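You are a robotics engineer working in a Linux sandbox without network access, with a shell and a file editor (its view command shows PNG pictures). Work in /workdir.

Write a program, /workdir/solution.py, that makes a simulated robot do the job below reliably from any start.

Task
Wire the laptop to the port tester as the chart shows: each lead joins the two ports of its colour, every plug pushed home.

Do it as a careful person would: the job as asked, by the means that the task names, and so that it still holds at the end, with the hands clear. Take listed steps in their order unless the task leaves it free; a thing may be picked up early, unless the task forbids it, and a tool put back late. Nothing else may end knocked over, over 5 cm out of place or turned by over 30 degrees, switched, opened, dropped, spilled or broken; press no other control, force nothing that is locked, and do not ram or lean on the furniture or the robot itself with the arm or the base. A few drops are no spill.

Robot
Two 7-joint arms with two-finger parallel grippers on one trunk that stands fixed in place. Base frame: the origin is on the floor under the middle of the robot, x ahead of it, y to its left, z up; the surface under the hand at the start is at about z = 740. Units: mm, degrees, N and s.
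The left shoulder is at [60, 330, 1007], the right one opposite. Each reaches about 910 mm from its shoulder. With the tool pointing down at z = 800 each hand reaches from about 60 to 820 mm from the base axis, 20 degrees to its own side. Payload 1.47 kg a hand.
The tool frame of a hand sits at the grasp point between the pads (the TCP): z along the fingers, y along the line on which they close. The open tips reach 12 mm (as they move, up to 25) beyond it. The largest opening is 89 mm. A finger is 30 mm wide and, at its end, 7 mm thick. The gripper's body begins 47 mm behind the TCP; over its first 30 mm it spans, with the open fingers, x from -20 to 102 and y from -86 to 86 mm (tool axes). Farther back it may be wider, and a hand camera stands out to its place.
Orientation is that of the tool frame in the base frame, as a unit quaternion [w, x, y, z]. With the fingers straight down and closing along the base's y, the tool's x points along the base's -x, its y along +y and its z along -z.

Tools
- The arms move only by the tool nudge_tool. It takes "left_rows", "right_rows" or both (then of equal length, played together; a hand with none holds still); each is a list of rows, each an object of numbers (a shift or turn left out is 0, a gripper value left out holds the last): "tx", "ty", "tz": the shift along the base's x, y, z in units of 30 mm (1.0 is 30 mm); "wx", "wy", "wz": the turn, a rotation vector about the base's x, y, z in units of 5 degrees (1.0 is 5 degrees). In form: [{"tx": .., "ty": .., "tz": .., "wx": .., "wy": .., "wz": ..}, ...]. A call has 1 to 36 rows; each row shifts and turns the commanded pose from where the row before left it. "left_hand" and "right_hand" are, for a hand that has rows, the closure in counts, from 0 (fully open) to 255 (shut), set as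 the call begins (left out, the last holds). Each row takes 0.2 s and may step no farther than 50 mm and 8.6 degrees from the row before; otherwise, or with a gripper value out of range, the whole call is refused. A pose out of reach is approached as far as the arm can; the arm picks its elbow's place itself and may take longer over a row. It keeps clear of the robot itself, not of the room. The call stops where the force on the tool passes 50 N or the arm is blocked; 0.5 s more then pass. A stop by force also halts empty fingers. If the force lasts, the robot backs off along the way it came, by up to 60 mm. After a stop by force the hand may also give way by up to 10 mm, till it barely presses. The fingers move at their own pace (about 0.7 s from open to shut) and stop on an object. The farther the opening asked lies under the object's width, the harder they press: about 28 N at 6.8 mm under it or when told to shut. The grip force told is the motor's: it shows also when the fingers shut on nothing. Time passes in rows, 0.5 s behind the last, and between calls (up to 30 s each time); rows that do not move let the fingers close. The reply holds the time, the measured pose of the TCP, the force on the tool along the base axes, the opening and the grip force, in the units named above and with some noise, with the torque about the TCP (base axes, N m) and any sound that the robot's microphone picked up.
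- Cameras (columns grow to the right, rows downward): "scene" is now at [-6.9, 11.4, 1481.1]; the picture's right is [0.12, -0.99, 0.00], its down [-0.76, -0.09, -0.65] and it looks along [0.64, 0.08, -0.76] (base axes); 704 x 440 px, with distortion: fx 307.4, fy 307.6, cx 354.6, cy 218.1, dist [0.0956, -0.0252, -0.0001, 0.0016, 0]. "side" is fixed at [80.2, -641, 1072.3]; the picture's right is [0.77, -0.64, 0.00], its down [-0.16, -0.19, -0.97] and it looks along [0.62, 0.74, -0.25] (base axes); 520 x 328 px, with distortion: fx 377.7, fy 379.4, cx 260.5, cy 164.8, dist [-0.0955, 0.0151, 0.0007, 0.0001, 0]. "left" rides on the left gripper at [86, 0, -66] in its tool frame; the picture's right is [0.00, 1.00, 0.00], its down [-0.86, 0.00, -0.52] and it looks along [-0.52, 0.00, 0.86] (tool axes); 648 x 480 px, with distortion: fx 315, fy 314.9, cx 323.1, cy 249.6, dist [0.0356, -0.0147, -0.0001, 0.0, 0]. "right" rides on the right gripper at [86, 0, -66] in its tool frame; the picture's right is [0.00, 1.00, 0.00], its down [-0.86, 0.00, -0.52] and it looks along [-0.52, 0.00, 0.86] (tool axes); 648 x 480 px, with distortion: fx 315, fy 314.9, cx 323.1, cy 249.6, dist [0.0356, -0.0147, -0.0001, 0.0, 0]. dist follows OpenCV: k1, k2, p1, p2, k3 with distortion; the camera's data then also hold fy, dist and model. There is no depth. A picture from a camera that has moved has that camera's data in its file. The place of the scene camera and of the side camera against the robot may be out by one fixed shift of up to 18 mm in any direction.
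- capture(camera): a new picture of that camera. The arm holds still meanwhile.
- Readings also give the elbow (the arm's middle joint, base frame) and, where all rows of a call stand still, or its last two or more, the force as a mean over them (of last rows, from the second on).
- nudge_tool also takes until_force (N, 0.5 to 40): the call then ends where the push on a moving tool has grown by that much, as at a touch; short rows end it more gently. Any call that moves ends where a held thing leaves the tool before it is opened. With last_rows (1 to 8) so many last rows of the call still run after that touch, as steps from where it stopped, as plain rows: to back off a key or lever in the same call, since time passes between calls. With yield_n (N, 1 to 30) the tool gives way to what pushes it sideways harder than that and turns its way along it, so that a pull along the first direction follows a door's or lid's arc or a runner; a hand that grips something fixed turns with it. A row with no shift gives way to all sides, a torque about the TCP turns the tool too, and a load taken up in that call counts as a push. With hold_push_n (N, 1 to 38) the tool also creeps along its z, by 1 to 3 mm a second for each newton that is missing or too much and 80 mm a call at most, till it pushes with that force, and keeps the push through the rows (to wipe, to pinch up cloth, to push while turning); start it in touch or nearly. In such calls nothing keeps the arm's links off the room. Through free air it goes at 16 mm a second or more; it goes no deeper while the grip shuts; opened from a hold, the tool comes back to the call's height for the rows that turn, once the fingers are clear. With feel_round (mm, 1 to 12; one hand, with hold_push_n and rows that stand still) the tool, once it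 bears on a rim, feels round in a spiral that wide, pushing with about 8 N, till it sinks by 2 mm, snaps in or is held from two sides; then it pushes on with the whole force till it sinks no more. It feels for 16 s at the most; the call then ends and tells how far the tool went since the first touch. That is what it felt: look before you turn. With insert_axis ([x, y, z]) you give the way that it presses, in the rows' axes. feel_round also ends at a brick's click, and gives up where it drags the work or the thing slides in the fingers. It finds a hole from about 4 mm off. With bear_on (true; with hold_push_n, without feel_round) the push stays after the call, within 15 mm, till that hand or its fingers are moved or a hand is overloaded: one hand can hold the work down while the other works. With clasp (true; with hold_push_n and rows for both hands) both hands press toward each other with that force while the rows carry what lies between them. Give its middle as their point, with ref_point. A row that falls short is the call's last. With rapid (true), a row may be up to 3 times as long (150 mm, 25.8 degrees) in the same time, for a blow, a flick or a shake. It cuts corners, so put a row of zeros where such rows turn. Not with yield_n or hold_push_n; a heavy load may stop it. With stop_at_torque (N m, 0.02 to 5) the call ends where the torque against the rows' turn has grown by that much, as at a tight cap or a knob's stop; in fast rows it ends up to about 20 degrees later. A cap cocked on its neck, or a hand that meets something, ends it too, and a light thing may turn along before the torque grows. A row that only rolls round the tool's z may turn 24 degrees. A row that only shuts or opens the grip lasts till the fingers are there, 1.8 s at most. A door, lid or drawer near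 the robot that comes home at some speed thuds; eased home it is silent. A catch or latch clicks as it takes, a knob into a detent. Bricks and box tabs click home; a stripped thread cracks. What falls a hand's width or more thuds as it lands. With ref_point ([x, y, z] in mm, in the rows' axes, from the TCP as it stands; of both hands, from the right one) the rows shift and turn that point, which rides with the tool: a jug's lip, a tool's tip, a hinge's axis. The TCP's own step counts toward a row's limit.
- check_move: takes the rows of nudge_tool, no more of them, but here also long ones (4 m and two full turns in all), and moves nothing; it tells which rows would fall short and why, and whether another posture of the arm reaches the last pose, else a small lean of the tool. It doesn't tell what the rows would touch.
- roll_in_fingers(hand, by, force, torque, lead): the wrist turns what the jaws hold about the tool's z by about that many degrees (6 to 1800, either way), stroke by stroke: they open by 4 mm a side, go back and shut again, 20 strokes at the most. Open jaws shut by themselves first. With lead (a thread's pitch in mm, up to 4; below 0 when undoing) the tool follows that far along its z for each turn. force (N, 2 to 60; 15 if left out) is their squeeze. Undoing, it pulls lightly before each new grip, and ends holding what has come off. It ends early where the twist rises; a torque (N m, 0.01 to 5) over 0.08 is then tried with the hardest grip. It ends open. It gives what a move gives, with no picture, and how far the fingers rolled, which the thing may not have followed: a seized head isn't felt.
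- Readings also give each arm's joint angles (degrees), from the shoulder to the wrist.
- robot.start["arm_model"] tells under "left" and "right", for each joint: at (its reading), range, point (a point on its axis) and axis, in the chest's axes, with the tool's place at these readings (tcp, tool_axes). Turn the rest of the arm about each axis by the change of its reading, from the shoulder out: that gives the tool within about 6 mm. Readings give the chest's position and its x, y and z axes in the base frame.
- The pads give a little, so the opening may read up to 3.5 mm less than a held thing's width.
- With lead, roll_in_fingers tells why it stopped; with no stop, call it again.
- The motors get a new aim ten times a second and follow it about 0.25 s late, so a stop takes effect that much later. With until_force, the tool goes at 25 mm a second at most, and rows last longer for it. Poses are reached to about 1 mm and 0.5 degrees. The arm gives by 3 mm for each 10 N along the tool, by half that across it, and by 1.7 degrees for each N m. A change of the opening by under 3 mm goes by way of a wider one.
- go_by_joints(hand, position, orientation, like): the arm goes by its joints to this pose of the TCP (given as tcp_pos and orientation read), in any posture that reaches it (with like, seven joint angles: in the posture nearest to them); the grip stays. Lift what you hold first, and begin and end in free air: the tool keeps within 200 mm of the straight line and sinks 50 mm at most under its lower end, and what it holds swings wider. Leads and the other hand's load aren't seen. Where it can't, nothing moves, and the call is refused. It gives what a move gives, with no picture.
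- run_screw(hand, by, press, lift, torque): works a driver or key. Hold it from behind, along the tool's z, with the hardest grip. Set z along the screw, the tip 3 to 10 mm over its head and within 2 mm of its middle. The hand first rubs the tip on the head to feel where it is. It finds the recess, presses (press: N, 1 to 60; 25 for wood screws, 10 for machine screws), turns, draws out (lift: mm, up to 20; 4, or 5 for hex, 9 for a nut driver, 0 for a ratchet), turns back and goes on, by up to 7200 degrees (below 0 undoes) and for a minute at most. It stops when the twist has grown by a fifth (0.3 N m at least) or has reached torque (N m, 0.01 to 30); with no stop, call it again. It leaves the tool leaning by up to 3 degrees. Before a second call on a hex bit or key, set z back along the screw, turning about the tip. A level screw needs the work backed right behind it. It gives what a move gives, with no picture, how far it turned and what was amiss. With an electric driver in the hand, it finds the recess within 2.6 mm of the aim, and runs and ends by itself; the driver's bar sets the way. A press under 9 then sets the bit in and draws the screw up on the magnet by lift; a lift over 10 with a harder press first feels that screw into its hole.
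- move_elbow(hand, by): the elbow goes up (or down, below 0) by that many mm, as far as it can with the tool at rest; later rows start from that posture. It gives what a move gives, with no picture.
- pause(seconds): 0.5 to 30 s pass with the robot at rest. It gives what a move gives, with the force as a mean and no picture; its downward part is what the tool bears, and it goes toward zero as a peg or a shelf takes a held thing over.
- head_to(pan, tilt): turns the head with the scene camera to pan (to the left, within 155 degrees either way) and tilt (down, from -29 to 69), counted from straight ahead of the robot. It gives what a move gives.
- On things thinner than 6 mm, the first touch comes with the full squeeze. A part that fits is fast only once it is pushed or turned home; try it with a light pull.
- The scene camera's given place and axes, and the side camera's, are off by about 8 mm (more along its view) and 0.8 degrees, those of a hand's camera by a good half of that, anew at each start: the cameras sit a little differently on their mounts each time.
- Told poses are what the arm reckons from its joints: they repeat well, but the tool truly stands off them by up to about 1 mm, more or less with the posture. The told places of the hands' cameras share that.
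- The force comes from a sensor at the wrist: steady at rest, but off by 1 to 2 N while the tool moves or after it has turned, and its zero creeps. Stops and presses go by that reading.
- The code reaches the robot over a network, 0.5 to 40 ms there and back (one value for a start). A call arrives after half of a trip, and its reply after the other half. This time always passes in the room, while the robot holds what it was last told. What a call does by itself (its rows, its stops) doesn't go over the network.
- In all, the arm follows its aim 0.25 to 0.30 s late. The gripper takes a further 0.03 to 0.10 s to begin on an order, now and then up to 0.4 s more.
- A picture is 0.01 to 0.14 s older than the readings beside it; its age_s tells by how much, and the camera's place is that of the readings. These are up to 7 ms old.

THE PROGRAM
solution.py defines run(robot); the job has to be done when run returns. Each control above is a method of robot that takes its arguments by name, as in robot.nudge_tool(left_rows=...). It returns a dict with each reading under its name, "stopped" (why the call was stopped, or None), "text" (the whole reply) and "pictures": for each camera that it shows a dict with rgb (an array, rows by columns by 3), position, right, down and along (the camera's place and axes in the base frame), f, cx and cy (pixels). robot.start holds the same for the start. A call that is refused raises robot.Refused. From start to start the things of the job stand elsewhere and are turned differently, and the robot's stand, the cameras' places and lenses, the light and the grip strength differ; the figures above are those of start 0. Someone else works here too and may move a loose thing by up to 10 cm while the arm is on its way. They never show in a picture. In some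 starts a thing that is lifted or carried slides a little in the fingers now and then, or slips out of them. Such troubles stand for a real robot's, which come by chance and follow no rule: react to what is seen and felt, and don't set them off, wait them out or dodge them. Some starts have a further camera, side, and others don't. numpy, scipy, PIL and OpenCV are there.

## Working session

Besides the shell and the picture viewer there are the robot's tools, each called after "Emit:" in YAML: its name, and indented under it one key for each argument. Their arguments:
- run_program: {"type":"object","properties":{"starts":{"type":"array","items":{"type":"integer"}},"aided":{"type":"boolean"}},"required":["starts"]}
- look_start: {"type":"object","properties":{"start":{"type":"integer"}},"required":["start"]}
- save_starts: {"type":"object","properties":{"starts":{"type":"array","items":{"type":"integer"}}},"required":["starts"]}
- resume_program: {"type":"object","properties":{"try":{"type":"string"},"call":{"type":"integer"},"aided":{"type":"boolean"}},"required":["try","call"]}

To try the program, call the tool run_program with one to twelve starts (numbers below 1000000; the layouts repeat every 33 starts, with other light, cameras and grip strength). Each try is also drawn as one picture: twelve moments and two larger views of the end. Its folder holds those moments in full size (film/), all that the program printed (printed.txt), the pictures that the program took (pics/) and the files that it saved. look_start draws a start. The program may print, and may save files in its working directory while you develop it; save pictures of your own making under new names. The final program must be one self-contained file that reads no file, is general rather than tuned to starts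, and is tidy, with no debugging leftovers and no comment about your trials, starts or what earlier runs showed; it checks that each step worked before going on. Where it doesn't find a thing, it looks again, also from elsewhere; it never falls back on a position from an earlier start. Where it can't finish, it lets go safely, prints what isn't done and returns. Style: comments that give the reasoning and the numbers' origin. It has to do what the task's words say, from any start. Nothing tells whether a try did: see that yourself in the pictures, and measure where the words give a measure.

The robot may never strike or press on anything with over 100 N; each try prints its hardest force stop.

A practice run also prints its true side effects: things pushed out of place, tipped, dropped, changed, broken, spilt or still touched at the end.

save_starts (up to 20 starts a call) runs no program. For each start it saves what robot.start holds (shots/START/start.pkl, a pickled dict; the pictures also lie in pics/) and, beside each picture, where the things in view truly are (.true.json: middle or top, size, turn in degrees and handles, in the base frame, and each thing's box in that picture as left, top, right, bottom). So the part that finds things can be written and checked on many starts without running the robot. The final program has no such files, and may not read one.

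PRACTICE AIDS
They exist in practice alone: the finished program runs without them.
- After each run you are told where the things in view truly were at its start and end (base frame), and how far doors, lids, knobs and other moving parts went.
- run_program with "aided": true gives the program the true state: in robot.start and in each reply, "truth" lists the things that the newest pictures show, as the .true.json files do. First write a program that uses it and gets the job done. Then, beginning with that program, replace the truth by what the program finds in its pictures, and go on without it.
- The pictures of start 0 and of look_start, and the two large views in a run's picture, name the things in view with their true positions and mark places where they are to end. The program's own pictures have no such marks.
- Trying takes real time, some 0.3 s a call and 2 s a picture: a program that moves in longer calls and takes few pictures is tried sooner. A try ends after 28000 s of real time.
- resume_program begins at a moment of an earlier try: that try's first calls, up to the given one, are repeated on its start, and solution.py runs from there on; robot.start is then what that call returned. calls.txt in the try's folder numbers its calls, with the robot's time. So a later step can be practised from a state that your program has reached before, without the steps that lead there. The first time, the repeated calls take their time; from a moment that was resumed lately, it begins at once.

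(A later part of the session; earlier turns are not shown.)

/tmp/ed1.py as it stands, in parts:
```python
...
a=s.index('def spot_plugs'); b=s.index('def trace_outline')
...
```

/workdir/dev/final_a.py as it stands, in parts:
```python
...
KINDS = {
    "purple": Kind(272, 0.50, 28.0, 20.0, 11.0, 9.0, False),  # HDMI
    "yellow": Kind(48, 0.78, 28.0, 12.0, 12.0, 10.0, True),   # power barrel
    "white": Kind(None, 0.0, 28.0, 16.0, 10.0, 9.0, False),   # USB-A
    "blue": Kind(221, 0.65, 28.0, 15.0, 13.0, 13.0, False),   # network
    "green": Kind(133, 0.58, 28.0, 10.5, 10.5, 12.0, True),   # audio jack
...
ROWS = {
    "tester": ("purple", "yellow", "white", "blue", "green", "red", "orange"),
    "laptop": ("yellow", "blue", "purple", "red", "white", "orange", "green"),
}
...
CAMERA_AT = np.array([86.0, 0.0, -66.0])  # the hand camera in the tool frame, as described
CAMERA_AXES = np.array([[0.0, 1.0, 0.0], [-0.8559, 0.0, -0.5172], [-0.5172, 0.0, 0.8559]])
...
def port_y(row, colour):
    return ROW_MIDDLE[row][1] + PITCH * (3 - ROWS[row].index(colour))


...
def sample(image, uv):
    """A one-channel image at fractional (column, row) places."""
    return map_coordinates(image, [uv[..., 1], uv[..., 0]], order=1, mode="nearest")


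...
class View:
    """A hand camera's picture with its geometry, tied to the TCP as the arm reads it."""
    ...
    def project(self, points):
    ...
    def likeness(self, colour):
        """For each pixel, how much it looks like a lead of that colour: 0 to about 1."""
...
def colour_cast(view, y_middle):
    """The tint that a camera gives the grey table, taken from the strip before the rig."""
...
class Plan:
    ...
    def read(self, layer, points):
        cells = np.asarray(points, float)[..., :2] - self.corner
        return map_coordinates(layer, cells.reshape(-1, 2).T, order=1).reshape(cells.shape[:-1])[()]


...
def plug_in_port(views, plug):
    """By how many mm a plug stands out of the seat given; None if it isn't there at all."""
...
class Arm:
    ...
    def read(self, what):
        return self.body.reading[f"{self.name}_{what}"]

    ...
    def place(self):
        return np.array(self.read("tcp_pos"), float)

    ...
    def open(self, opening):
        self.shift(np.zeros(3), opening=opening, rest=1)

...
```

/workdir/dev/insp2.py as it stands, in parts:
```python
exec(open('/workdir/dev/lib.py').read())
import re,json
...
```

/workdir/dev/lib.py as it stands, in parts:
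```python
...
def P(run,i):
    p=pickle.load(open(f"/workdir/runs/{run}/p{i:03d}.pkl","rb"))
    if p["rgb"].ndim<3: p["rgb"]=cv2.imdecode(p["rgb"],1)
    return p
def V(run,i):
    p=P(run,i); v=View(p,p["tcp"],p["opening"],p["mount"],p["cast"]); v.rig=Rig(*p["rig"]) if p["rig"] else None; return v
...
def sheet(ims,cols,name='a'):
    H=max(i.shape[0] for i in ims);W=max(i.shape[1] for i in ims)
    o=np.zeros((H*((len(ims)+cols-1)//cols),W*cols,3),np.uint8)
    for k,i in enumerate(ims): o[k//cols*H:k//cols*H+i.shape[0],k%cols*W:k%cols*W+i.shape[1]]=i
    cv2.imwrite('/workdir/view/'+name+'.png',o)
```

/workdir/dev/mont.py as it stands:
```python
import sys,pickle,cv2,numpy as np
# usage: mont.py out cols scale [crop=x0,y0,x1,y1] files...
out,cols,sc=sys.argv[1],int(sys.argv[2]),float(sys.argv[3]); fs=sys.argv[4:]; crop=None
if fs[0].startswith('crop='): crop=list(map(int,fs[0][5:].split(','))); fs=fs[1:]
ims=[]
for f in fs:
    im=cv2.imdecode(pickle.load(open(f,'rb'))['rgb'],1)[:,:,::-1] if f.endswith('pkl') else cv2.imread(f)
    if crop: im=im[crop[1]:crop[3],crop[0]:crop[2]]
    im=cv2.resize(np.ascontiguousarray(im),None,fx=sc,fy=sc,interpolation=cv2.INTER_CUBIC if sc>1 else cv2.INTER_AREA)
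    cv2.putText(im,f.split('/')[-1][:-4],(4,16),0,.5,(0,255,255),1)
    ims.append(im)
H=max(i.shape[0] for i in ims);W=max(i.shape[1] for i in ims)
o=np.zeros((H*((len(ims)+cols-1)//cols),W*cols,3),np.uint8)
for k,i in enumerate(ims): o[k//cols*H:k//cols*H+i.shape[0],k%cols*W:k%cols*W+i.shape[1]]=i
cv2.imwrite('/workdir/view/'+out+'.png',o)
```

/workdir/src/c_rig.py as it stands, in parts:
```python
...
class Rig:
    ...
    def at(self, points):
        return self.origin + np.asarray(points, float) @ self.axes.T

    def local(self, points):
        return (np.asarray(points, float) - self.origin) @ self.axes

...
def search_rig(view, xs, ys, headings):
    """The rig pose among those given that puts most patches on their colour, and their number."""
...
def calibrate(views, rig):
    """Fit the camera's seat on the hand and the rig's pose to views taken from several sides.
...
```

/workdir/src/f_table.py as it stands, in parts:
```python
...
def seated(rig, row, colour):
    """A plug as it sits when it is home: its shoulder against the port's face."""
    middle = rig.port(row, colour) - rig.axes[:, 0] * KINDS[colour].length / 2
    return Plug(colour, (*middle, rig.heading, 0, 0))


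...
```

View /workdir/view/a.png

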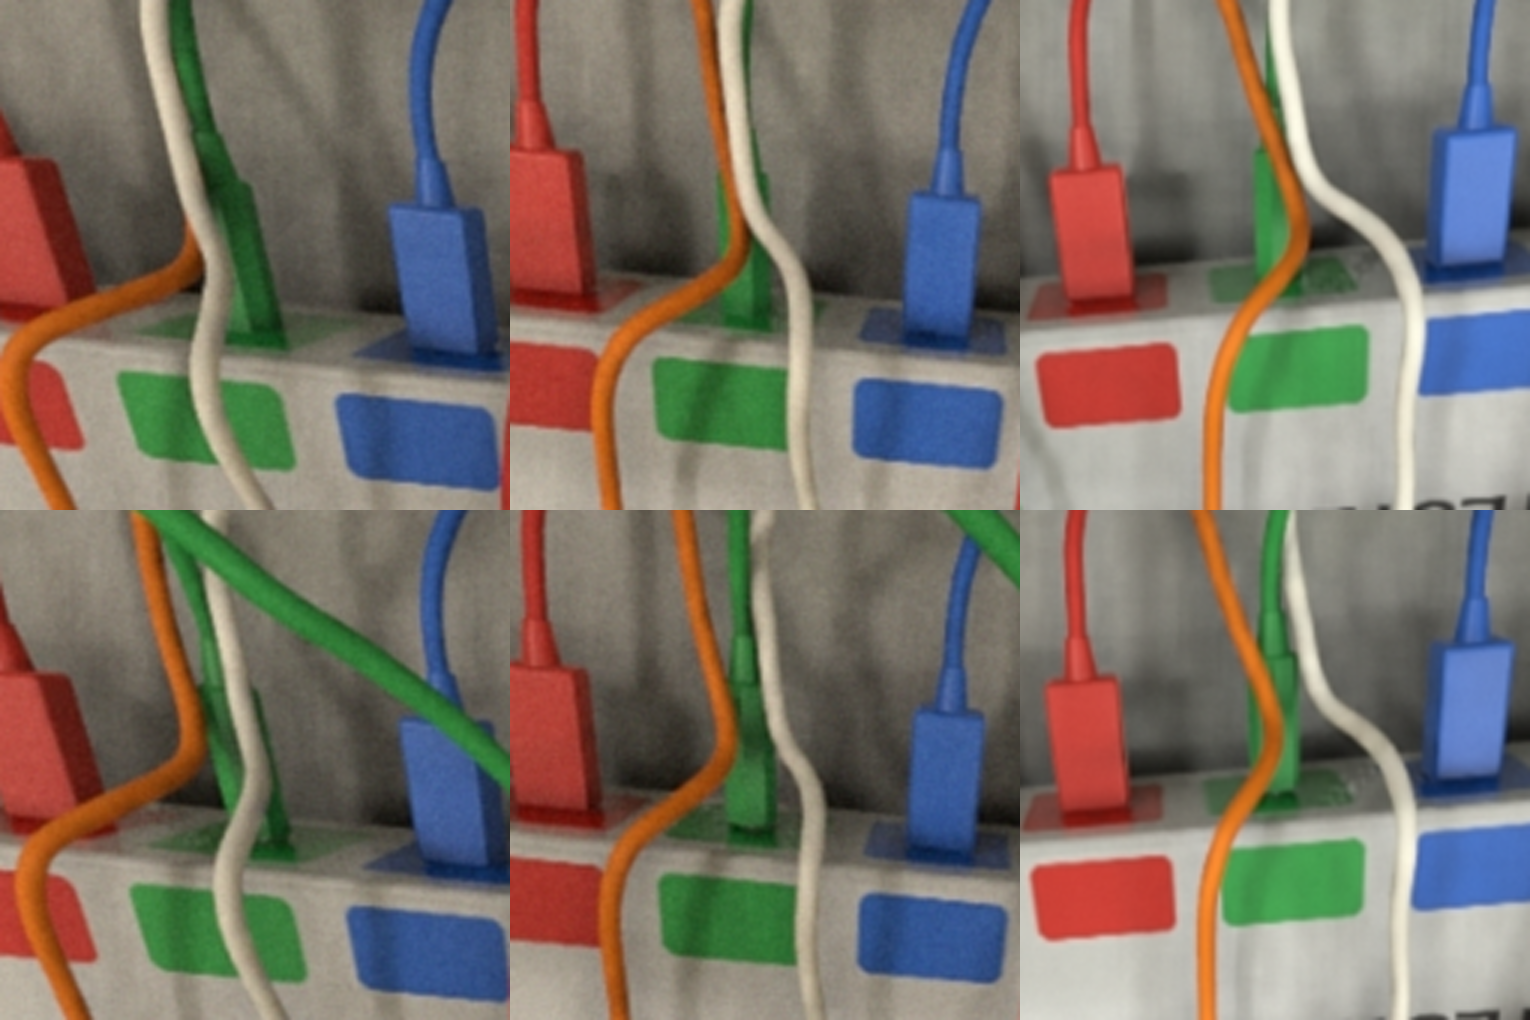

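```bash
cd /workdir && cat src/b_view.py; ls runs | wc -l; for d in runs/*; do if ls $d/p001.pkl >/dev/null 2>&1 || ls $d/p*.pkl >/dev/null 2>&1; then echo -n "$(basename $d) "; fi; done; df -h /workdir | tail -1
```

```text
# ----------------------------------------------------------------------------------------------
# Pictures
# ----------------------------------------------------------------------------------------------

class View:
    """A hand camera's picture with its geometry, tied to the TCP as the arm reads it."""

    def __init__(self, picture, tcp, opening, mount, cast):
        self.picture = picture
        self.rgb = picture["rgb"].astype(np.float32) / np.float32(cast)
        self.focal = np.array([picture["f"], picture.get("fy", picture["f"])], float)
        self.middle = np.array([picture["cx"], picture["cy"]], float)
        self.dist = np.array(picture.get("dist", np.zeros(5)), float)
        self.told_axes = np.array([picture["right"], picture["down"], picture["along"]], float)
        self.tcp, self.tool_axes = tcp, self.told_axes.T @ CAMERA_AXES
        self.told_place = tcp + self.tool_axes @ CAMERA_AT
        self.remount(mount)
        self.free = np.ones(self.rgb.shape[:2], np.uint8)
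        self._mask_fingers(opening)
        self.hsv = cv2.split(cv2.cvtColor(cv2.GaussianBlur(self.rgb, (0, 0), 0.6), cv2.COLOR_RGB2HSV))
        self._likeness = {}

    def remount(self, mount):
        """Correct the told camera pose by a shift and a turn, both in the camera's own axes."""
        self.place = self.told_place + mount[:3] @ self.told_axes
        self.axes = Rotation.from_rotvec(mount[3:], degrees=True).as_matrix().T @ self.told_axes

    def _mask_fingers(self, opening):
        """A finger is 7 mm thick at its tip and widens in steps toward the linkage."""
        reach = np.interp(opening, (30, 54, 89), (FINGER_REACH, 22.2, 12.3))
        for side in (-1, 1):
            for thick, back in ((8, 0), (15, 18), (36, 42)):
                box = ((-16, 16), (side * opening / 2, side * (opening / 2 + thick)), (-47, reach - back + 1))
                self.fill(self.free, self.tcp + corners(box) @ self.tool_axes.T, 0)

    def project(self, points):
        seen = (np.asarray(points, float) - self.place) @ self.axes.T
        depth = np.maximum(seen[..., 2], 1.0)
        x, y = seen[..., 0] / depth, seen[..., 1] / depth
        k1, k2, p1, p2, k3 = self.dist
        r2 = np.minimum(x * x + y * y, 2.6)  # the lens model folds back beyond the picture's corners
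        radial = 1 + r2 * (k1 + r2 * (k2 + r2 * k3))
        bent = np.stack([x * radial + 2 * p1 * x * y + p2 * (r2 + 2 * x * x),
                         y * radial + 2 * p2 * x * y + p1 * (r2 + 2 * y * y)], -1)
        return np.clip(bent * self.focal + self.middle, -5000, 5000)

    def fill(self, mask, points, value):
        """Paint the outline of a convex body into mask."""
        cv2.fillConvexPoly(mask, cv2.convexHull(np.round(self.project(points)).astype(np.int32)), value)

    def shows(self, uv, mask=None):
        """Which places lie in the picture and are not behind a finger."""
        mask = self.free if mask is None else mask
        return map_coordinates(mask, [uv[..., 1], uv[..., 0]], order=0, mode="constant") > 0

    def likeness(self, colour):
        """For each pixel, how much it looks like a lead of that colour: 0 to about 1."""
        if colour not in self._likeness:
            hue, sat, value = self.hsv
            kind = KINDS[colour]
            if kind.hue is None:
                # White is 1.2 to 1.5 times as bright as the grey table around it.
                grey = value * (1 - sat / 2)
                small = cv2.resize(np.clip(grey, 0, 255), None, fx=0.25, fy=0.25, interpolation=cv2.INTER_AREA)
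                plain = cv2.resize(((sat < 0.15) & (grey > 60) & (self.free > 0)).astype(np.float32),
                                   small.shape[::-1], interpolation=cv2.INTER_AREA) > 0.95
                small = cv2.inpaint(small.astype(np.uint8), (~plain).astype(np.uint8), 3, cv2.INPAINT_TELEA)
                table = cv2.resize(cv2.medianBlur(small, 27).astype(np.float32), grey.shape[::-1])
                span = np.clip(0.7 * (255 - table), 12, np.maximum(0.33 * table, 12))
                like = np.clip((grey - table) / span, 0, 1.2) * np.clip((0.27 - sat) / 0.1, 0, 1)
            else:
                # Red, orange and yellow are only 21 to 24 degrees of hue apart; the others have room.
                room = 11.0 if kind.hue < 60 else 26.0
                like = (np.clip((room - np.abs(wrap(hue - kind.hue))) / (0.3 * room), 0, 1)
                        * np.clip(sat / kind.sat, 0, 1.2) * np.clip((value * sat - 8) / 12, 0, 1))
                if colour == "yellow":
                    like *= np.clip((sat - 0.22) / 0.15, 0, 1)  # the floor has that hue, up to a saturation of 0.25
            self._likeness[colour] = like.astype(np.float32)
        return self._likeness[colour]


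def colour_cast(view, y_middle):
    """The tint that a camera gives the grey table, taken from the strip before the rig."""
    x, y = np.meshgrid(np.arange(420.0, 600.0, 6.0), y_middle + np.arange(-300.0, 300.0, 6.0))
    uv = view.project(np.stack([x, y, np.full_like(x, TABLE_Z)], -1))
    uv = uv[view.shows(uv)].astype(int)
    if len(uv) < 100:
        return np.ones(3)
    colours = view.picture["rgb"][uv[:, 1], uv[:, 0]] + 1.0
    return np.median(colours / colours.mean(1, keepdims=True), 0)


106
004_start0 005_start0 006_start0 007_start0 007_start22 007_start32 007_start7 008_start6 008_start9 009_start9 010_start6 011_start1 011_start22 011_start3 011_start6 011_start8 011_start9 012_start12 012_start17 012_start2 012_start22 012_start24 012_start3 012_start5 012_start9 013_start12 013_start17 013_start2 013_start3 015_start3 016_start16 016_start21 016_start24 016_start3 016_start32 016_start4 016_start7 016_start9 017_start33 017_start34 017_start39 017_start41 017_start43 017_start44 017_start46 017_start47 017_start54 017_start65 018_start100 018_start104 018_start114 018_start117 018_start118 018_start119 018_start121 018_start122 018_start124 018_start125 020_start122 024_start122 024_start124 024_start126 024_start127 024_start128 024_start129 024_start130 024_start132 026_start129 027_start1 027_start10 027_start13 027_start19 027_start23 027_start5 029_start1 030_start13 031_start10 032_start126 033_start11 033_start14 033_start18 033_start2 033_start20 033_start26 033_start29 033_start7 /dev/vda        252G  9.7G   72G  12% /
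```

```bash
cd /workdir && cat > dev/insp3.py <<'E'
exec(open('/workdir/dev/lib.py').read())
import re,json
from multiprocessing import Pool
def job(a):
    run,last,line=a
    vs=[V(run,i) for i in last]; st=P(run,last[-1])['state']
    rig=Rig(*np.mean([a[2] for a in st['arms']],0)); out=[]
    for row in ROWS:
      for c in KINDS:
        s=seated(rig,row,c); k=s.kind
        top=s.at([(x,y*k.width,k.height/2) for x in range(-12,13,2) for y in np.linspace(-.35,.35,5)])
        L=np.array([[sample(v.likeness(o),v.project(top)) for o in KINDS] for v in vs])
        out.append((run,last,row,c,(row,c) in set(map(tuple,st['home'])),"('%s', '%s'): None"%(row,c) in line,L))
    return out
if __name__=='__main__':
  jobs=[]
  for d in sorted(glob.glob('runs/0*')):
    run=os.path.basename(d)
    if not os.path.exists(d+'/log.txt') or run<'011': continue
    pics=[]
    for l in open(d+'/log.txt').read().split('\n'):
        m=re.match(r'  pic p(\d+)',l)
        if m: pics.append(int(m.group(1)))
        if l.startswith('# inspect') and all(os.path.exists(d+'/p%03d.pkl'%i) for i in pics[-3:]): jobs.append((run,pics[-3:],l))
  print(len(jobs))
  with Pool(4) as p: R=sum(p.map(job,jobs),[])
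  pickle.dump(R,open('/tmp/insp3.pkl','wb'))
E
nproc; time python dev/insp3.py; cat > /tmp/a.py <<'E'
exec(open('/workdir/dev/lib.py').read())
R=pickle.load(open('/tmp/insp3.pkl','rb')); C=list(KINDS)
def feats(r):
    L=r[6]>0.5; i=C.index(r[3]); own=L[:,i]; oth=np.delete(L,i,1).any(1)&~own
    return own.mean(1),oth.mean(1),own.any(0).mean(),own[:,:40].mean(1).max()
print('present, lowest'); 
P_=[(feats(r),r) for r in R if r[4] and not r[5]]
for f,r in sorted(P_,key=lambda a:a[0][2])[:14]: print(r[0],r[1],r[2],r[3],f[0],f[1],'any %.2f old %.2f'%f[2:])
print('present, lowest old'); 
for f,r in sorted(P_,key=lambda a:a[0][3])[:10]: print(r[0],r[1],r[2],r[3],f[0],f[1],'any %.2f old %.2f'%f[2:])
print('absent, highest',len(P_))
A=[(feats(r),r) for r in R if not r[4] or r[5]]
for f,r in sorted(A,key=lambda a:-a[0][2])[:20]: print(r[0],r[1],r[2],r[3],r[4],f[0],f[1],'any %.2f old %.2f'%f[2:])
print(len(A))
E
python /tmp/a.py
```

```text
2
70
present, lowest
012_start24 [192, 193, 194] tester white [0.17 0.15 0.06] [0.   0.   0.35] any 0.38 old 0.28
033_start7 [101, 102, 103] tester white [0.65 0.69 0.68] [0.18 0.15 0.17] any 0.69 old 1.00
033_start14 [111, 112, 113] tester white [0.57 0.58 0.62] [0.17 0.18 0.25] any 0.71 old 0.90
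017_start46 [97, 98, 99] tester red [0.65 0.63 0.58] [0.31 0.31 0.28] any 0.78 old 0.85
013_start12 [102, 103, 104] tester yellow [0.68 0.77 0.6 ] [0.23 0.15 0.15] any 0.80 old 1.00
013_start12 [102, 103, 104] tester white [0.69 0.74 0.77] [0.06 0.08 0.06] any 0.80 old 1.00
024_start129 [136, 137, 138] tester yellow [0.45 0.75 0.68] [0.31 0.12 0.12] any 0.80 old 0.60
013_start3 [99, 100, 101] tester red [0.77 0.8  0.68] [0.11 0.11 0.23] any 0.82 old 0.93
016_start21 [165, 166, 167] tester red [0.78 0.78 0.63] [0.09 0.11 0.26] any 0.82 old 0.97
017_start54 [91, 92, 93] tester red [0.78 0.78 0.63] [0.14 0.09 0.32] any 0.83 old 0.93
026_start129 [1, 2, 3] tester yellow [0.45 0.78 0.68] [0.34 0.14 0.12] any 0.83 old 0.65
026_start129 [4, 5, 6] tester yellow [0.48 0.75 0.68] [0.35 0.14 0.14] any 0.83 old 0.60
018_start125 [95, 96, 97] tester red [0.78 0.77 0.65] [0.08 0.11 0.26] any 0.85 old 0.88
033_start18 [113, 114, 115] tester white [0.43 0.4  0.48] [0.26 0.29 0.45] any 0.85 old 0.50
present, lowest old
012_start24 [192, 193, 194] tester white [0.17 0.15 0.06] [0.   0.   0.35] any 0.38 old 0.28
033_start18 [113, 114, 115] tester white [0.43 0.4  0.48] [0.26 0.29 0.45] any 0.85 old 0.50
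018_start121 [103, 104, 105] tester blue [0.54 0.69 0.72] [0.18 0.14 0.12] any 0.88 old 0.55
016_start24 [114, 115, 116] tester orange [0.23 0.6  0.6 ] [0.   0.22 0.23] any 1.00 old 0.60
024_start129 [136, 137, 138] tester yellow [0.45 0.75 0.68] [0.31 0.12 0.12] any 0.80 old 0.60
026_start129 [4, 5, 6] tester yellow [0.48 0.75 0.68] [0.35 0.14 0.14] any 0.83 old 0.60
013_start17 [117, 118, 119] tester orange [0.15 0.46 0.72] [0.   0.28 0.11] any 0.95 old 0.62
016_start24 [111, 112, 113] tester orange [0.23 0.62 0.55] [0.   0.29 0.29] any 1.00 old 0.62
017_start39 [95, 96, 97] tester red [0.77 0.69 0.6 ] [0.12 0.18 0.17] any 0.91 old 0.62
024_start124 [91, 92, 93] tester orange [0.77 0.55 0.6 ] [0.   0.2  0.17] any 0.98 old 0.62
absent, highest 903
027_start19 [589, 590, 591] laptop orange False [0.34 0.31 0.23] [0.   0.   0.02] any 0.45 old 0.07
012_start2 [181, 182, 183] laptop yellow False [0.25 0.25 0.31] [0.05 0.   0.  ] any 0.40 old 0.03
027_start19 [589, 590, 591] laptop blue False [0.23 0.22 0.12] [0.15 0.03 0.  ] any 0.40 old 0.25
012_start12 [186, 187, 188] laptop green False [0.28 0.31 0.29] [0. 0. 0.] any 0.38 old 0.00
012_start17 [184, 185, 186] laptop yellow False [0.29 0.29 0.08] [0.02 0.12 0.  ] any 0.38 old 0.10
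012_start9 [188, 189, 190] laptop green False [0.25 0.32 0.29] [0. 0. 0.] any 0.38 old 0.00
018_start122 [149, 150, 151] laptop yellow False [0.31 0.28 0.23] [0.15 0.   0.  ] any 0.38 old 0.07
012_start3 [186, 187, 188] laptop yellow False [0.25 0.23 0.28] [0.17 0.   0.  ] any 0.37 old 0.00
012_start3 [186, 187, 188] laptop green False [0.22 0.31 0.31] [0. 0. 0.] any 0.37 old 0.00
012_start9 [188, 189, 190] laptop yellow False [0.31 0.32 0.15] [0.2  0.03 0.  ] any 0.37 old 0.05
017_start34 [155, 156, 157] laptop green False [0.23 0.32 0.31] [0. 0. 0.] any 0.37 old 0.00
024_start132 [29, 30, 31] laptop green False [0.31 0.34 0.31] [0. 0. 0.] any 0.37 old 0.00
032_start126 [14, 15, 16] laptop white False [0.06 0.26 0.29] [0. 0. 0.] any 0.37 old 0.47
012_start12 [186, 187, 188] laptop yellow False [0.25 0.28 0.2 ] [0.14 0.   0.  ] any 0.35 old 0.00
012_start24 [192, 193, 194] laptop yellow False [0.26 0.26 0.12] [0.03 0.   0.  ] any 0.35 old 0.00
032_start126 [14, 15, 16] laptop green False [0.28 0.31 0.29] [0. 0. 0.] any 0.35 old 0.00
032_start126 [27, 28, 29] laptop green False [0.28 0.32 0.23] [0. 0. 0.] any 0.35 old 0.00
027_start23 [120, 121, 122] laptop green False [0.06 0.28 0.29] [0. 0. 0.] any 0.34 old 0.00
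029_start1 [22, 23, 24] laptop green False [0.2  0.31 0.31] [0. 0. 0.] any 0.34 old 0.00
032_start126 [14, 15, 16] laptop orange False [0.29 0.26 0.22] [0. 0. 0.] any 0.34 old 0.00
77
real	0m9.521s
user	0m16.261s
sys	0m1.518s
```

```bash
cd /workdir && cat > dev/plain.py <<'E'
# views and calibration from a final-build run's pics folder
exec(open('/workdir/dev/lib.py').read())
import json
def names(run): return sorted((os.path.basename(f)[:-4] for f in glob.glob(f'/workdir/runs/{run}/pics/*.png') if not os.path.basename(f).startswith('000')),key=lambda n:int(n.split('_')[0]))
def pic(run,n):
    p=json.load(open(f'/workdir/runs/{run}/pics/{n}.json')); p['rgb']=cv2.imread(f'/workdir/runs/{run}/pics/{n}.png')[:,:,::-1].copy()
    A=np.array([p['right'],p['down'],p['along']]).T@CAMERA_AXES
    return p,np.array(p['position'])-A@CAMERA_AT
def calib(run):
    f=f'/tmp/cal_{run}.pkl'
    if os.path.exists(f): return pickle.load(open(f,'rb'))
    N=names(run); found=[]
    for n in N[:2]:
        v=View(*pic(run,n),89,np.zeros(6),np.ones(3)); v=View(*pic(run,n),89,np.zeros(6),colour_cast(v,0.))
        found.append(search_rig(v,np.arange(500,760,4.),np.arange(-450,450,4.),np.arange(-12,12.1,3)))
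    rig=max(found,key=lambda a:a[1])[0]; out={}
    for side in('left','right'):
        ns=[n for n in N[2:] if side in n][:6]
        vs=[View(*pic(run,n),22,np.zeros(6),np.ones(3)) for n in ns]
        cast=np.median([colour_cast(v,rig.origin[1]) for v in vs],0)
        vs=[View(*pic(run,n),22,np.zeros(6),cast) for n in ns]
        m,r,ag=calibrate(vs,rig); out[side]=(m,cast,(*r.origin,r.heading))
    pickle.dump(out,open(f,'wb')); return out
def W(run,n,opening=80):
    m,cast,r=calib(run)[n.split('_')[1]]
    return View(*pic(run,n),opening,m,cast)
def rig_of(run): return Rig(*np.mean([c[2] for c in calib(run).values()],0))
E
cat > /tmp/b.py <<'E'
exec(open('/workdir/dev/plain.py').read())
from multiprocessing import Pool
def job(a):
    run,last=a; vs=[W(run,n) for n in last]; rig=rig_of(run); out=[]
    for row in ROWS:
      for c in KINDS:
        s=seated(rig,row,c); k=s.kind
        top=s.at([(x,y*k.width,k.height/2) for x in range(-12,13,2) for y in np.linspace(-.35,.35,5)])
        L=np.array([[sample(v.likeness(o),v.project(top)) for o in KINDS] for v in vs])
        out.append((run,last,row,c,not(run.endswith('149') and last[0]!='480_left' and (row,c)==('laptop','green')),False,L))
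    print(run,last[0],{(row,c):o for row in ROWS for c in KINDS for o in [plug_in_port(vs,seated(rig,row,c))] if o!=0})
    return out
J=[(r,names(r)[-3:]) for r in sorted(os.listdir('runs')) if r.startswith('034')]
with Pool(2) as p: R=sum(p.map(job,J),[])
R+=job(('034_start149',['480_left','482_left','485_right']))+job(('034_start149',['514_left','516_left','519_right']))
pickle.dump(R,open('/tmp/insp4.pkl','wb'))
E
time python /tmp/b.py | grep -v '#'
```

```text
034_start138 514_left {}
034_start140 401_left {}
034_start141 493_left {}
034_start144 1006_left {}
034_start149 970_left {('laptop', 'green'): None}
034_start153 412_right {}
034_start135 405_right {}
034_start136 423_right {}
034_start147 470_left {}
034_start148 420_right {}
034_start154 409_right {}
034_start156 459_left {}
034_start149 480_left {('tester', 'green'): None}
034_start149 514_left {('laptop', 'green'): None}
real	0m41.670s
user	1m17.440s
sys	0m1.262s
```

```bash
cd /workdir && cat > dev/ends.py <<'E'
# crops of chosen plugs in the last inspection of final-build runs
exec(open('/workdir/dev/plain.py').read())
cols=sys.argv[1].split(','); ims=[]
for pat in sys.argv[2:]:
  for d in sorted(glob.glob('runs/'+pat)):
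    run=os.path.basename(d); vs=[W(run,n) for n in names(run)[-3:]]; rig=rig_of(run)
    for c in cols:
      for row in ROWS:
        s=seated(rig,row,c); k=s.kind
        top=s.at([(x,y*k.width,k.height/2) for x in range(-12,17,2) for y in np.linspace(-.4,.4,5)])
        v=max(vs,key=lambda v:np.mean(sample(v.likeness(c),v.project(top))>.5)-1e-3*abs(v.place[1]-s.middle[1]))
        r,sc=32,3; cc=v.project(s.middle)
        im=cv2.warpAffine(np.ascontiguousarray(v.picture['rgb'][:,:,::-1]),np.array([[sc,0,-(cc[0]-r)*sc],[0,sc,-(cc[1]-r)*sc]]),(2*r*sc,2*r*sc),flags=cv2.INTER_CUBIC)
        for x in(-1,1):
          for y in(-1,1):
            a,b=((v.project(s.at([(x*k.length/2,y*(k.width/2+e),0 if k.round else k.height/2) for e in(2,7)]))-cc+r)*sc).astype(int)
            cv2.line(im,tuple(a.tolist()),tuple(b.tolist()),(255,255,0),1)
        cv2.putText(im,run[9:]+row[0],(2,12),0,.45,(0,255,255),1); ims.append(im)
sheet(ims,8)
E
python dev/ends.py green,orange '034_*'
```

```text
(no output)
```

View /workdir/view/a.png

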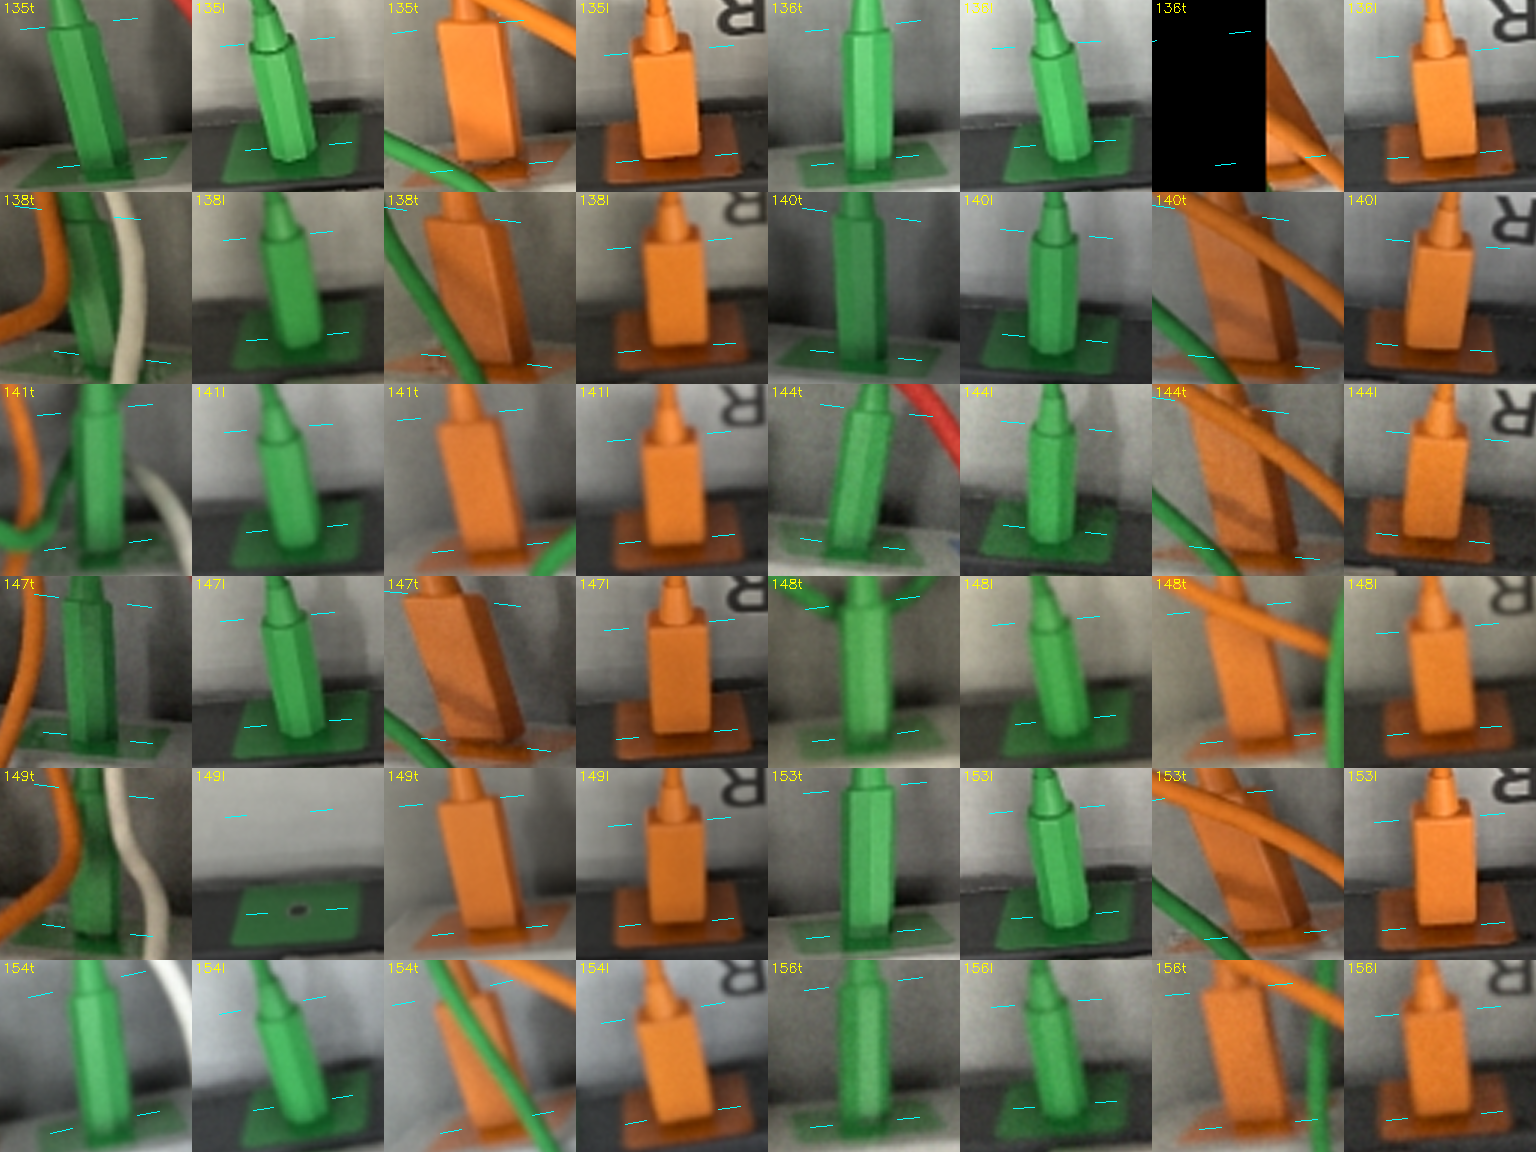

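```bash
cd /workdir && cat > /tmp/a.py <<'E'
exec(open('/workdir/dev/lib.py').read())
R=pickle.load(open('/tmp/insp3.pkl','rb'))+pickle.load(open('/tmp/insp4.pkl','rb')); C=list(KINDS)
def feats(r,n=45):
    L=r[6][:,:,:n]>0.5; i=C.index(r[3]); own=L[:,i]; oth=np.delete(L,i,1).any(1)&~own
    bare=~own&~oth
    return own.any(0).mean(), own.sum()/max((~oth).sum(),1), bare.mean(),own.mean(1),oth.mean(1)
P_=[(feats(r),r) for r in R if r[4] and not r[5]]
A=[(feats(r),r) for r in R if not r[4] or r[5]]
for k in (0,1):
  print('present, lowest',k); 
  for f,r in sorted(P_,key=lambda a:a[0][k])[:9]: print(r[0],r[1][0],r[2],r[3],'any %.2f pooled %.2f bare %.2f'%f[:3],f[3],f[4])
  print('absent, highest')
  for f,r in sorted(A,key=lambda a:-a[0][k])[:7]: print(r[0],r[1][0],r[2],r[3],'any %.2f pooled %.2f bare %.2f'%f[:3],f[3],f[4])
E
python /tmp/a.py; grep -n "def sample" -A6 src/*.py; sed -n 1,200p src/e_arm.py | grep -n "popped\|snapped"
```

```text
present, lowest 0
012_start24 192 tester white any 0.42 pooled 0.16 bare 0.74 [0.24 0.16 0.02] [0.   0.   0.36]
024_start129 136 tester yellow any 0.71 pooled 0.75 bare 0.20 [0.53 0.64 0.6 ] [0.27 0.18 0.18]
026_start129 1 tester yellow any 0.76 pooled 0.77 bare 0.18 [0.53 0.69 0.6 ] [0.27 0.2  0.18]
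026_start129 4 tester yellow any 0.76 pooled 0.79 bare 0.16 [0.58 0.64 0.6 ] [0.29 0.2  0.2 ]
034_start154 409_right tester blue any 0.76 pooled 0.68 bare 0.25 [0.53 0.51 0.56] [0.22 0.24 0.18]
033_start2 101 tester yellow any 0.78 pooled 0.89 bare 0.09 [0.67 0.76 0.76] [0.2  0.18 0.18]
034_start149 480_left tester green any 0.78 pooled 0.54 bare 0.26 [0.33 0.13 0.44] [0.36 0.6  0.36]
012_start5 103 tester yellow any 0.80 pooled 0.65 bare 0.24 [0.18 0.47 0.73] [0.49 0.31 0.09]
018_start125 95 tester red any 0.80 pooled 0.86 bare 0.12 [0.71 0.73 0.78] [0.11 0.13 0.18]
absent, highest
032_start126 14 laptop white any 0.53 pooled 0.30 bare 0.70 [0.09 0.38 0.42] [0. 0. 0.]
027_start19 589 laptop blue any 0.27 pooled 0.14 bare 0.79 [0.22 0.16 0.  ] [0.22 0.04 0.  ]
032_start126 27 laptop white any 0.27 pooled 0.20 bare 0.80 [0.2  0.24 0.16] [0. 0. 0.]
024_start132 29 laptop blue any 0.22 pooled 0.13 bare 0.87 [0.22 0.11 0.07] [0. 0. 0.]
012_start17 184 laptop yellow any 0.20 pooled 0.13 bare 0.81 [0.2  0.16 0.  ] [0.02 0.18 0.  ]
027_start19 589 laptop orange any 0.20 pooled 0.10 bare 0.89 [0.16 0.16 0.  ] [0.   0.   0.02]
018_start122 149 laptop yellow any 0.18 pooled 0.10 bare 0.84 [0.18 0.09 0.  ] [0.22 0.   0.  ]
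present, lowest 1
012_start24 192 tester white any 0.42 pooled 0.16 bare 0.74 [0.24 0.16 0.02] [0.   0.   0.36]
013_start17 117 tester orange any 0.93 pooled 0.41 bare 0.51 [0.   0.42 0.64] [0.   0.27 0.13]
018_start119 91 laptop yellow any 0.98 pooled 0.45 bare 0.55 [0.49 0.82 0.04] [0. 0. 0.]
033_start7 101 laptop yellow any 0.87 pooled 0.47 bare 0.53 [0.87 0.53 0.  ] [0. 0. 0.]
034_start149 480_left tester orange any 1.00 pooled 0.48 bare 0.47 [0.   0.51 0.8 ] [0.   0.29 0.  ]
016_start24 114 laptop yellow any 0.84 pooled 0.49 bare 0.51 [0.84 0.62 0.  ] [0. 0. 0.]
024_start127 95 laptop yellow any 0.84 pooled 0.49 bare 0.51 [0.84 0.62 0.  ] [0. 0. 0.]
027_start5 109 laptop yellow any 0.84 pooled 0.49 bare 0.51 [0.84 0.62 0.  ] [0. 0. 0.]
033_start18 113 laptop yellow any 0.84 pooled 0.49 bare 0.51 [0.84 0.62 0.  ] [0. 0. 0.]
absent, highest
032_start126 14 laptop white any 0.53 pooled 0.30 bare 0.70 [0.09 0.38 0.42] [0. 0. 0.]
032_start126 27 laptop red any 0.11 pooled 0.21 bare 0.39 [0.11 0.11 0.09] [0.49 0.58 0.44]
032_start126 27 laptop white any 0.27 pooled 0.20 bare 0.80 [0.2  0.24 0.16] [0. 0. 0.]
027_start5 109 laptop purple any 0.13 pooled 0.16 bare 0.47 [0.11 0.13 0.02] [0.44 0.33 0.56]
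026_start129 4 laptop red any 0.11 pooled 0.16 bare 0.60 [0.11 0.11 0.11] [0.16 0.4  0.31]
016_start21 165 laptop purple any 0.11 pooled 0.14 bare 0.60 [0.11 0.11 0.07] [0.36 0.29 0.27]
027_start19 589 laptop blue any 0.27 pooled 0.14 bare 0.79 [0.22 0.16 0.  ] [0.22 0.04 0.  ]
src/a_head.py:93:def sample(image, uv):
src/a_head.py-94-    """A one-channel image at fractional (column, row) places."""
src/a_head.py-95-    return map_coordinates(image, [uv[..., 1], uv[..., 0]], order=1, mode="nearest")
src/a_head.py-96-
src/a_head.py-97-
src/a_head.py-98-def peak(values, index):
src/a_head.py-99-    """The place of the maximum near index, to a fraction of a step (by a parabola)."""
144:        self.snapped = False  # a plug has gone home during the last move
145:        self.popped = False   # one has come out since the ports were last looked at
151:        self.snapped |= "snap" in sounds
152:        self.popped |= "pop" in sounds
158:        self.snapped = False
```

```bash
cd /workdir && cat >> /tmp/a.py <<'E'
print()
for n in (40,45,50,55,60,65):
    print(n,np.sort([feats(r,n)[0] for f,r in P_])[:6],np.sort([feats(r,n)[0] for f,r in A])[-6:])
E
python /tmp/a.py | tail -6; python - <<'E'
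exec(open('/workdir/dev/plain.py').read())
for run in ['034_start144','034_start138','034_start141','034_start147','034_start156']:
    rig=rig_of(run); s=''
    for n in names(run)[14:]:
        p=json.load(open(f'/workdir/runs/{run}/pics/{n}.json'))
        A=np.array([p['right'],p['down'],p['along']]).T@CAMERA_AXES; t=rig.local(np.array(p['position'])-A@CAMERA_AT)
        tag=n.split('_')[0]+n.split('_')[1][0]
        if t[2]>240: s+='.'
        elif abs(t[2]-180)<4 and t[0]>0: s+=' I'+tag
        elif t[2]<90:
            row='tester' if t[2]<60 else 'laptop'; c=min(KINDS,key=lambda c:abs(port_y(row,c)-t[1])); s+=' [%s %s %s]'%(tag,c,row[0].upper())
        else: s+=' '+tag
    print(run,s)
E
```

```text
40 [0.4  0.68 0.72 0.72 0.75 0.75] [0.1  0.1  0.12 0.25 0.3  0.6 ]
45 [0.42 0.71 0.76 0.76 0.76 0.78] [0.2  0.2  0.22 0.27 0.27 0.53]
50 [0.44 0.74 0.76 0.78 0.78 0.78] [0.26 0.26 0.28 0.28 0.32 0.48]
55 [0.44 0.76 0.76 0.78 0.78 0.8 ] [0.29 0.31 0.35 0.35 0.35 0.44]
60 [0.42 0.75 0.75 0.78 0.78 0.8 ] [0.33 0.35 0.35 0.35 0.4  0.4 ]
65 [0.38 0.69 0.71 0.78 0.8  0.8 ] [0.38 0.38 0.38 0.4  0.4  0.45]
034_start144 .... 063l 066l [079l yellow L].. 095r 097r [104r yellow T].. 118l 120l [133l green L].. 146l 148l [155l green T].. 169l 171l [182l purple T].. 196l 198l [205l purple L].. 219l 221l [232l blue L].. 246r 248r [255r blue T].. 269l 271l [282l white T].. 296l 298l [304l white L].. 338r 340r.... 355r 357r.. 374r 376r.... 391r 394r.. 408r 410r.... 425r 427r.. 442r 444r.. 457r 459r.. 475r 477r.. 493r 495r.. 508r 510r [521r red T] I531l I533l I535l.. 542r 544r [550r red L].. 562r 564r [575r orange T].. 588r 590r [597r orange L].. 610l 612l [622l white T].. 635r 637r 639r 641r.. 654r 656r 659r 661r I669l I671l I673l.... 682l 684l.. 699l 701l [709l white T].. 722r 724r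 726r 728r.... 741r 743r............ [777l white T] I786l I788l I790l.. 796r 798r.. 812r 815r.... 826l 828l 830l 832l.... 849r 851r.... 863r 865r.... 877r 879r 881r 883r.. 896r 898r 900r 902r............ [933l white T] I941l I943l I945l.. 952r 954r.... 968r 970r.... 987r 989r [996r white L] I1006l I1008l I1010l
034_start138 .... 061r 063r [077r orange T].. 094l 096l [103l orange L].. 118l 120l [133l blue L].. 146r 148r.. 166r 168r.. 183r 185r [192r blue T].. 206r 208r [219r red T].. 232l 234l [241l red L].. 254l 256l [267l white T].. 280r 282r [288r white L].. 301r 303r.. 318l 320l [331l yellow L].. 345r 347r [353r yellow T].. 366l 368l [379l purple T].. 391l 394l [400l purple L].. 413l 415l.. 430r 432r [443r green L].. 455r 457r [464r green T] [475r green T].. 497l 499l [506l green T] I514l I516l I519r
034_start141 .... 061l 063l [077l blue L].. 093r 095r [102r blue T].. 117r 119r [131r white T].. 145r 147r 149r 151r [158r white L].. 172r 174r [185r red T].. 199l 201l [207l red L].. 221r 223r.. 238r 240r [250r orange T].. 263l 265l [272l orange L].. 286l 288l [299l yellow L].. 313r 315r 317r 319r.... 334r 336r.. 349r 352r [358r yellow T].. 371l 373l [383l purple T].. 396r 398r.. 412l 414l [420l purple L].. 434r 436r.. 450r 452r [463r green L].. 476r 478r [484r green T] I493l I495l I499r
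034_start147 .... 061l 064l.... 078l 080l [093l blue L].. 109r 111r [118r blue T].. 131r 134r [146r purple T].. 159r 161r [168r purple L].. 183l 185l.. 200r 202r [214r green L].. 227l 229l [235l green T].. 248l 250l [262l white T].. 275l 277l [283l white L].. 296r 298r [309r orange T].. 322l 324l [330l orange L].. 344r 346r.... 362r 365r.. 379l 381l [392l yellow L].. 405l 407l [413l yellow T].. 427r 429r [439r red T].. 452r 454r [460r red L] I470l I472l I475r
034_start156 .... 061l 063l [077l blue L].. 093r 095r [102r blue T].. 116l 119l.. 135r 137r [149r green L].. 163l 165l [172l green T].. 185l 187l [199l white T].. 213l 215l [222l white L].. 236r 238r [249r red T].. 262r 264r [271r red L].. 285r 287r [298r orange T].. 312r 314r [320r orange L].. 334l 336l [347l purple T].. 360l 362l.. 376r 379r [386r purple L].. 400r 402r.. 416l 418l [429l yellow L].. 442l 444l [450l yellow T] I459l I461l I464r
```

```bash
cd /workdir && p=runs/034_start144/pics; python - <<'E'
exec(open('/workdir/dev/plain.py').read())
print(' '.join(n.replace('_left','l').replace('_right','r') for n in names('034_start144') if 300<int(n.split('_')[0])))
E
python dev/mont.py a 4 0.6 $p/{000_scene,053_right,338_right,340_right,357_right,376_right,394_right,410_right,427_right,444_right,459_right,477_right,495_right,510_right,521_right,533_left}.png
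```

```text
304l 334l 335r 338r 340r 347l 348r 351l 352r 355r 357r 370l 371r 374r 376r 384l 385r 387l 388r 391r 394r 404l 405r 408r 410r 418l 419r 421l 422r 425r 427r 438l 439r 442r 444r 453l 454r 457r 459r 471l 472r 475r 477r 489l 490r 493r 495r 504l 505r 508r 510r 521r 531l 533l 535l 537l 538r 542r 544r 550r 558l 559r 562r 564r 575r 584l 585r 588r 590r 597r 606l 607r 610l 612l 622l 631l 632r 635r 637r 639r 641r 650l 651r 654r 656r 659r 661r 669l 671l 673l 675l 676r 678l 679r 682l 684l 695l 696r 699l 701l 709l 718l 719r 722r 724r 726r 728r 734l 735r 737l 738r 741r 743r 750l 751r 753l 754r 756l 757r 759l 760r 762l 763r 765l 766r 777l 786l 788l 790l 792l 793r 796r 798r 808l 809r 812r 815r 819l 820r 822l 823r 826l 828l 830l 832l 842l 843r 845l 846r 849r 851r 856l 857r 859l 860r 863r 865r 870l 871r 873l 874r 877r 879r 881r 883r 892l 893r 896r 898r 900r 902r 906l 907r 909l 910r 912l 913r 915l 916r 918l 919r 921l 922r 933l 941l 943l 945l 948l 949r 952r 954r 961l 962r 964l 965r 968r 970r 979l 980r 983l 984r 987r 989r 996r 1006l 1008l 1010l[ WARN:0@0.027] global loadsave.cpp:275 findDecoder imread_('runs/034_start144/pics/053_right.png'): can't open/read file: check file path/integrity
Traceback (most recent call last):
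  File "/workdir/dev/mont.py", line 9, in <module>
    im=cv2.resize(np.ascontiguousarray(im),None,fx=sc,fy=sc,interpolation=cv2.INTER_CUBIC if sc>1 else cv2.INTER_AREA)
cv2.error: OpenCV(4.12.0) :-1: error: (-5:Bad argument) in function 'resize'
> Overload resolution failed:
>  - src data type = object is not supported
>  - Expected Ptr<cv::UMat> for argument 'src'
```

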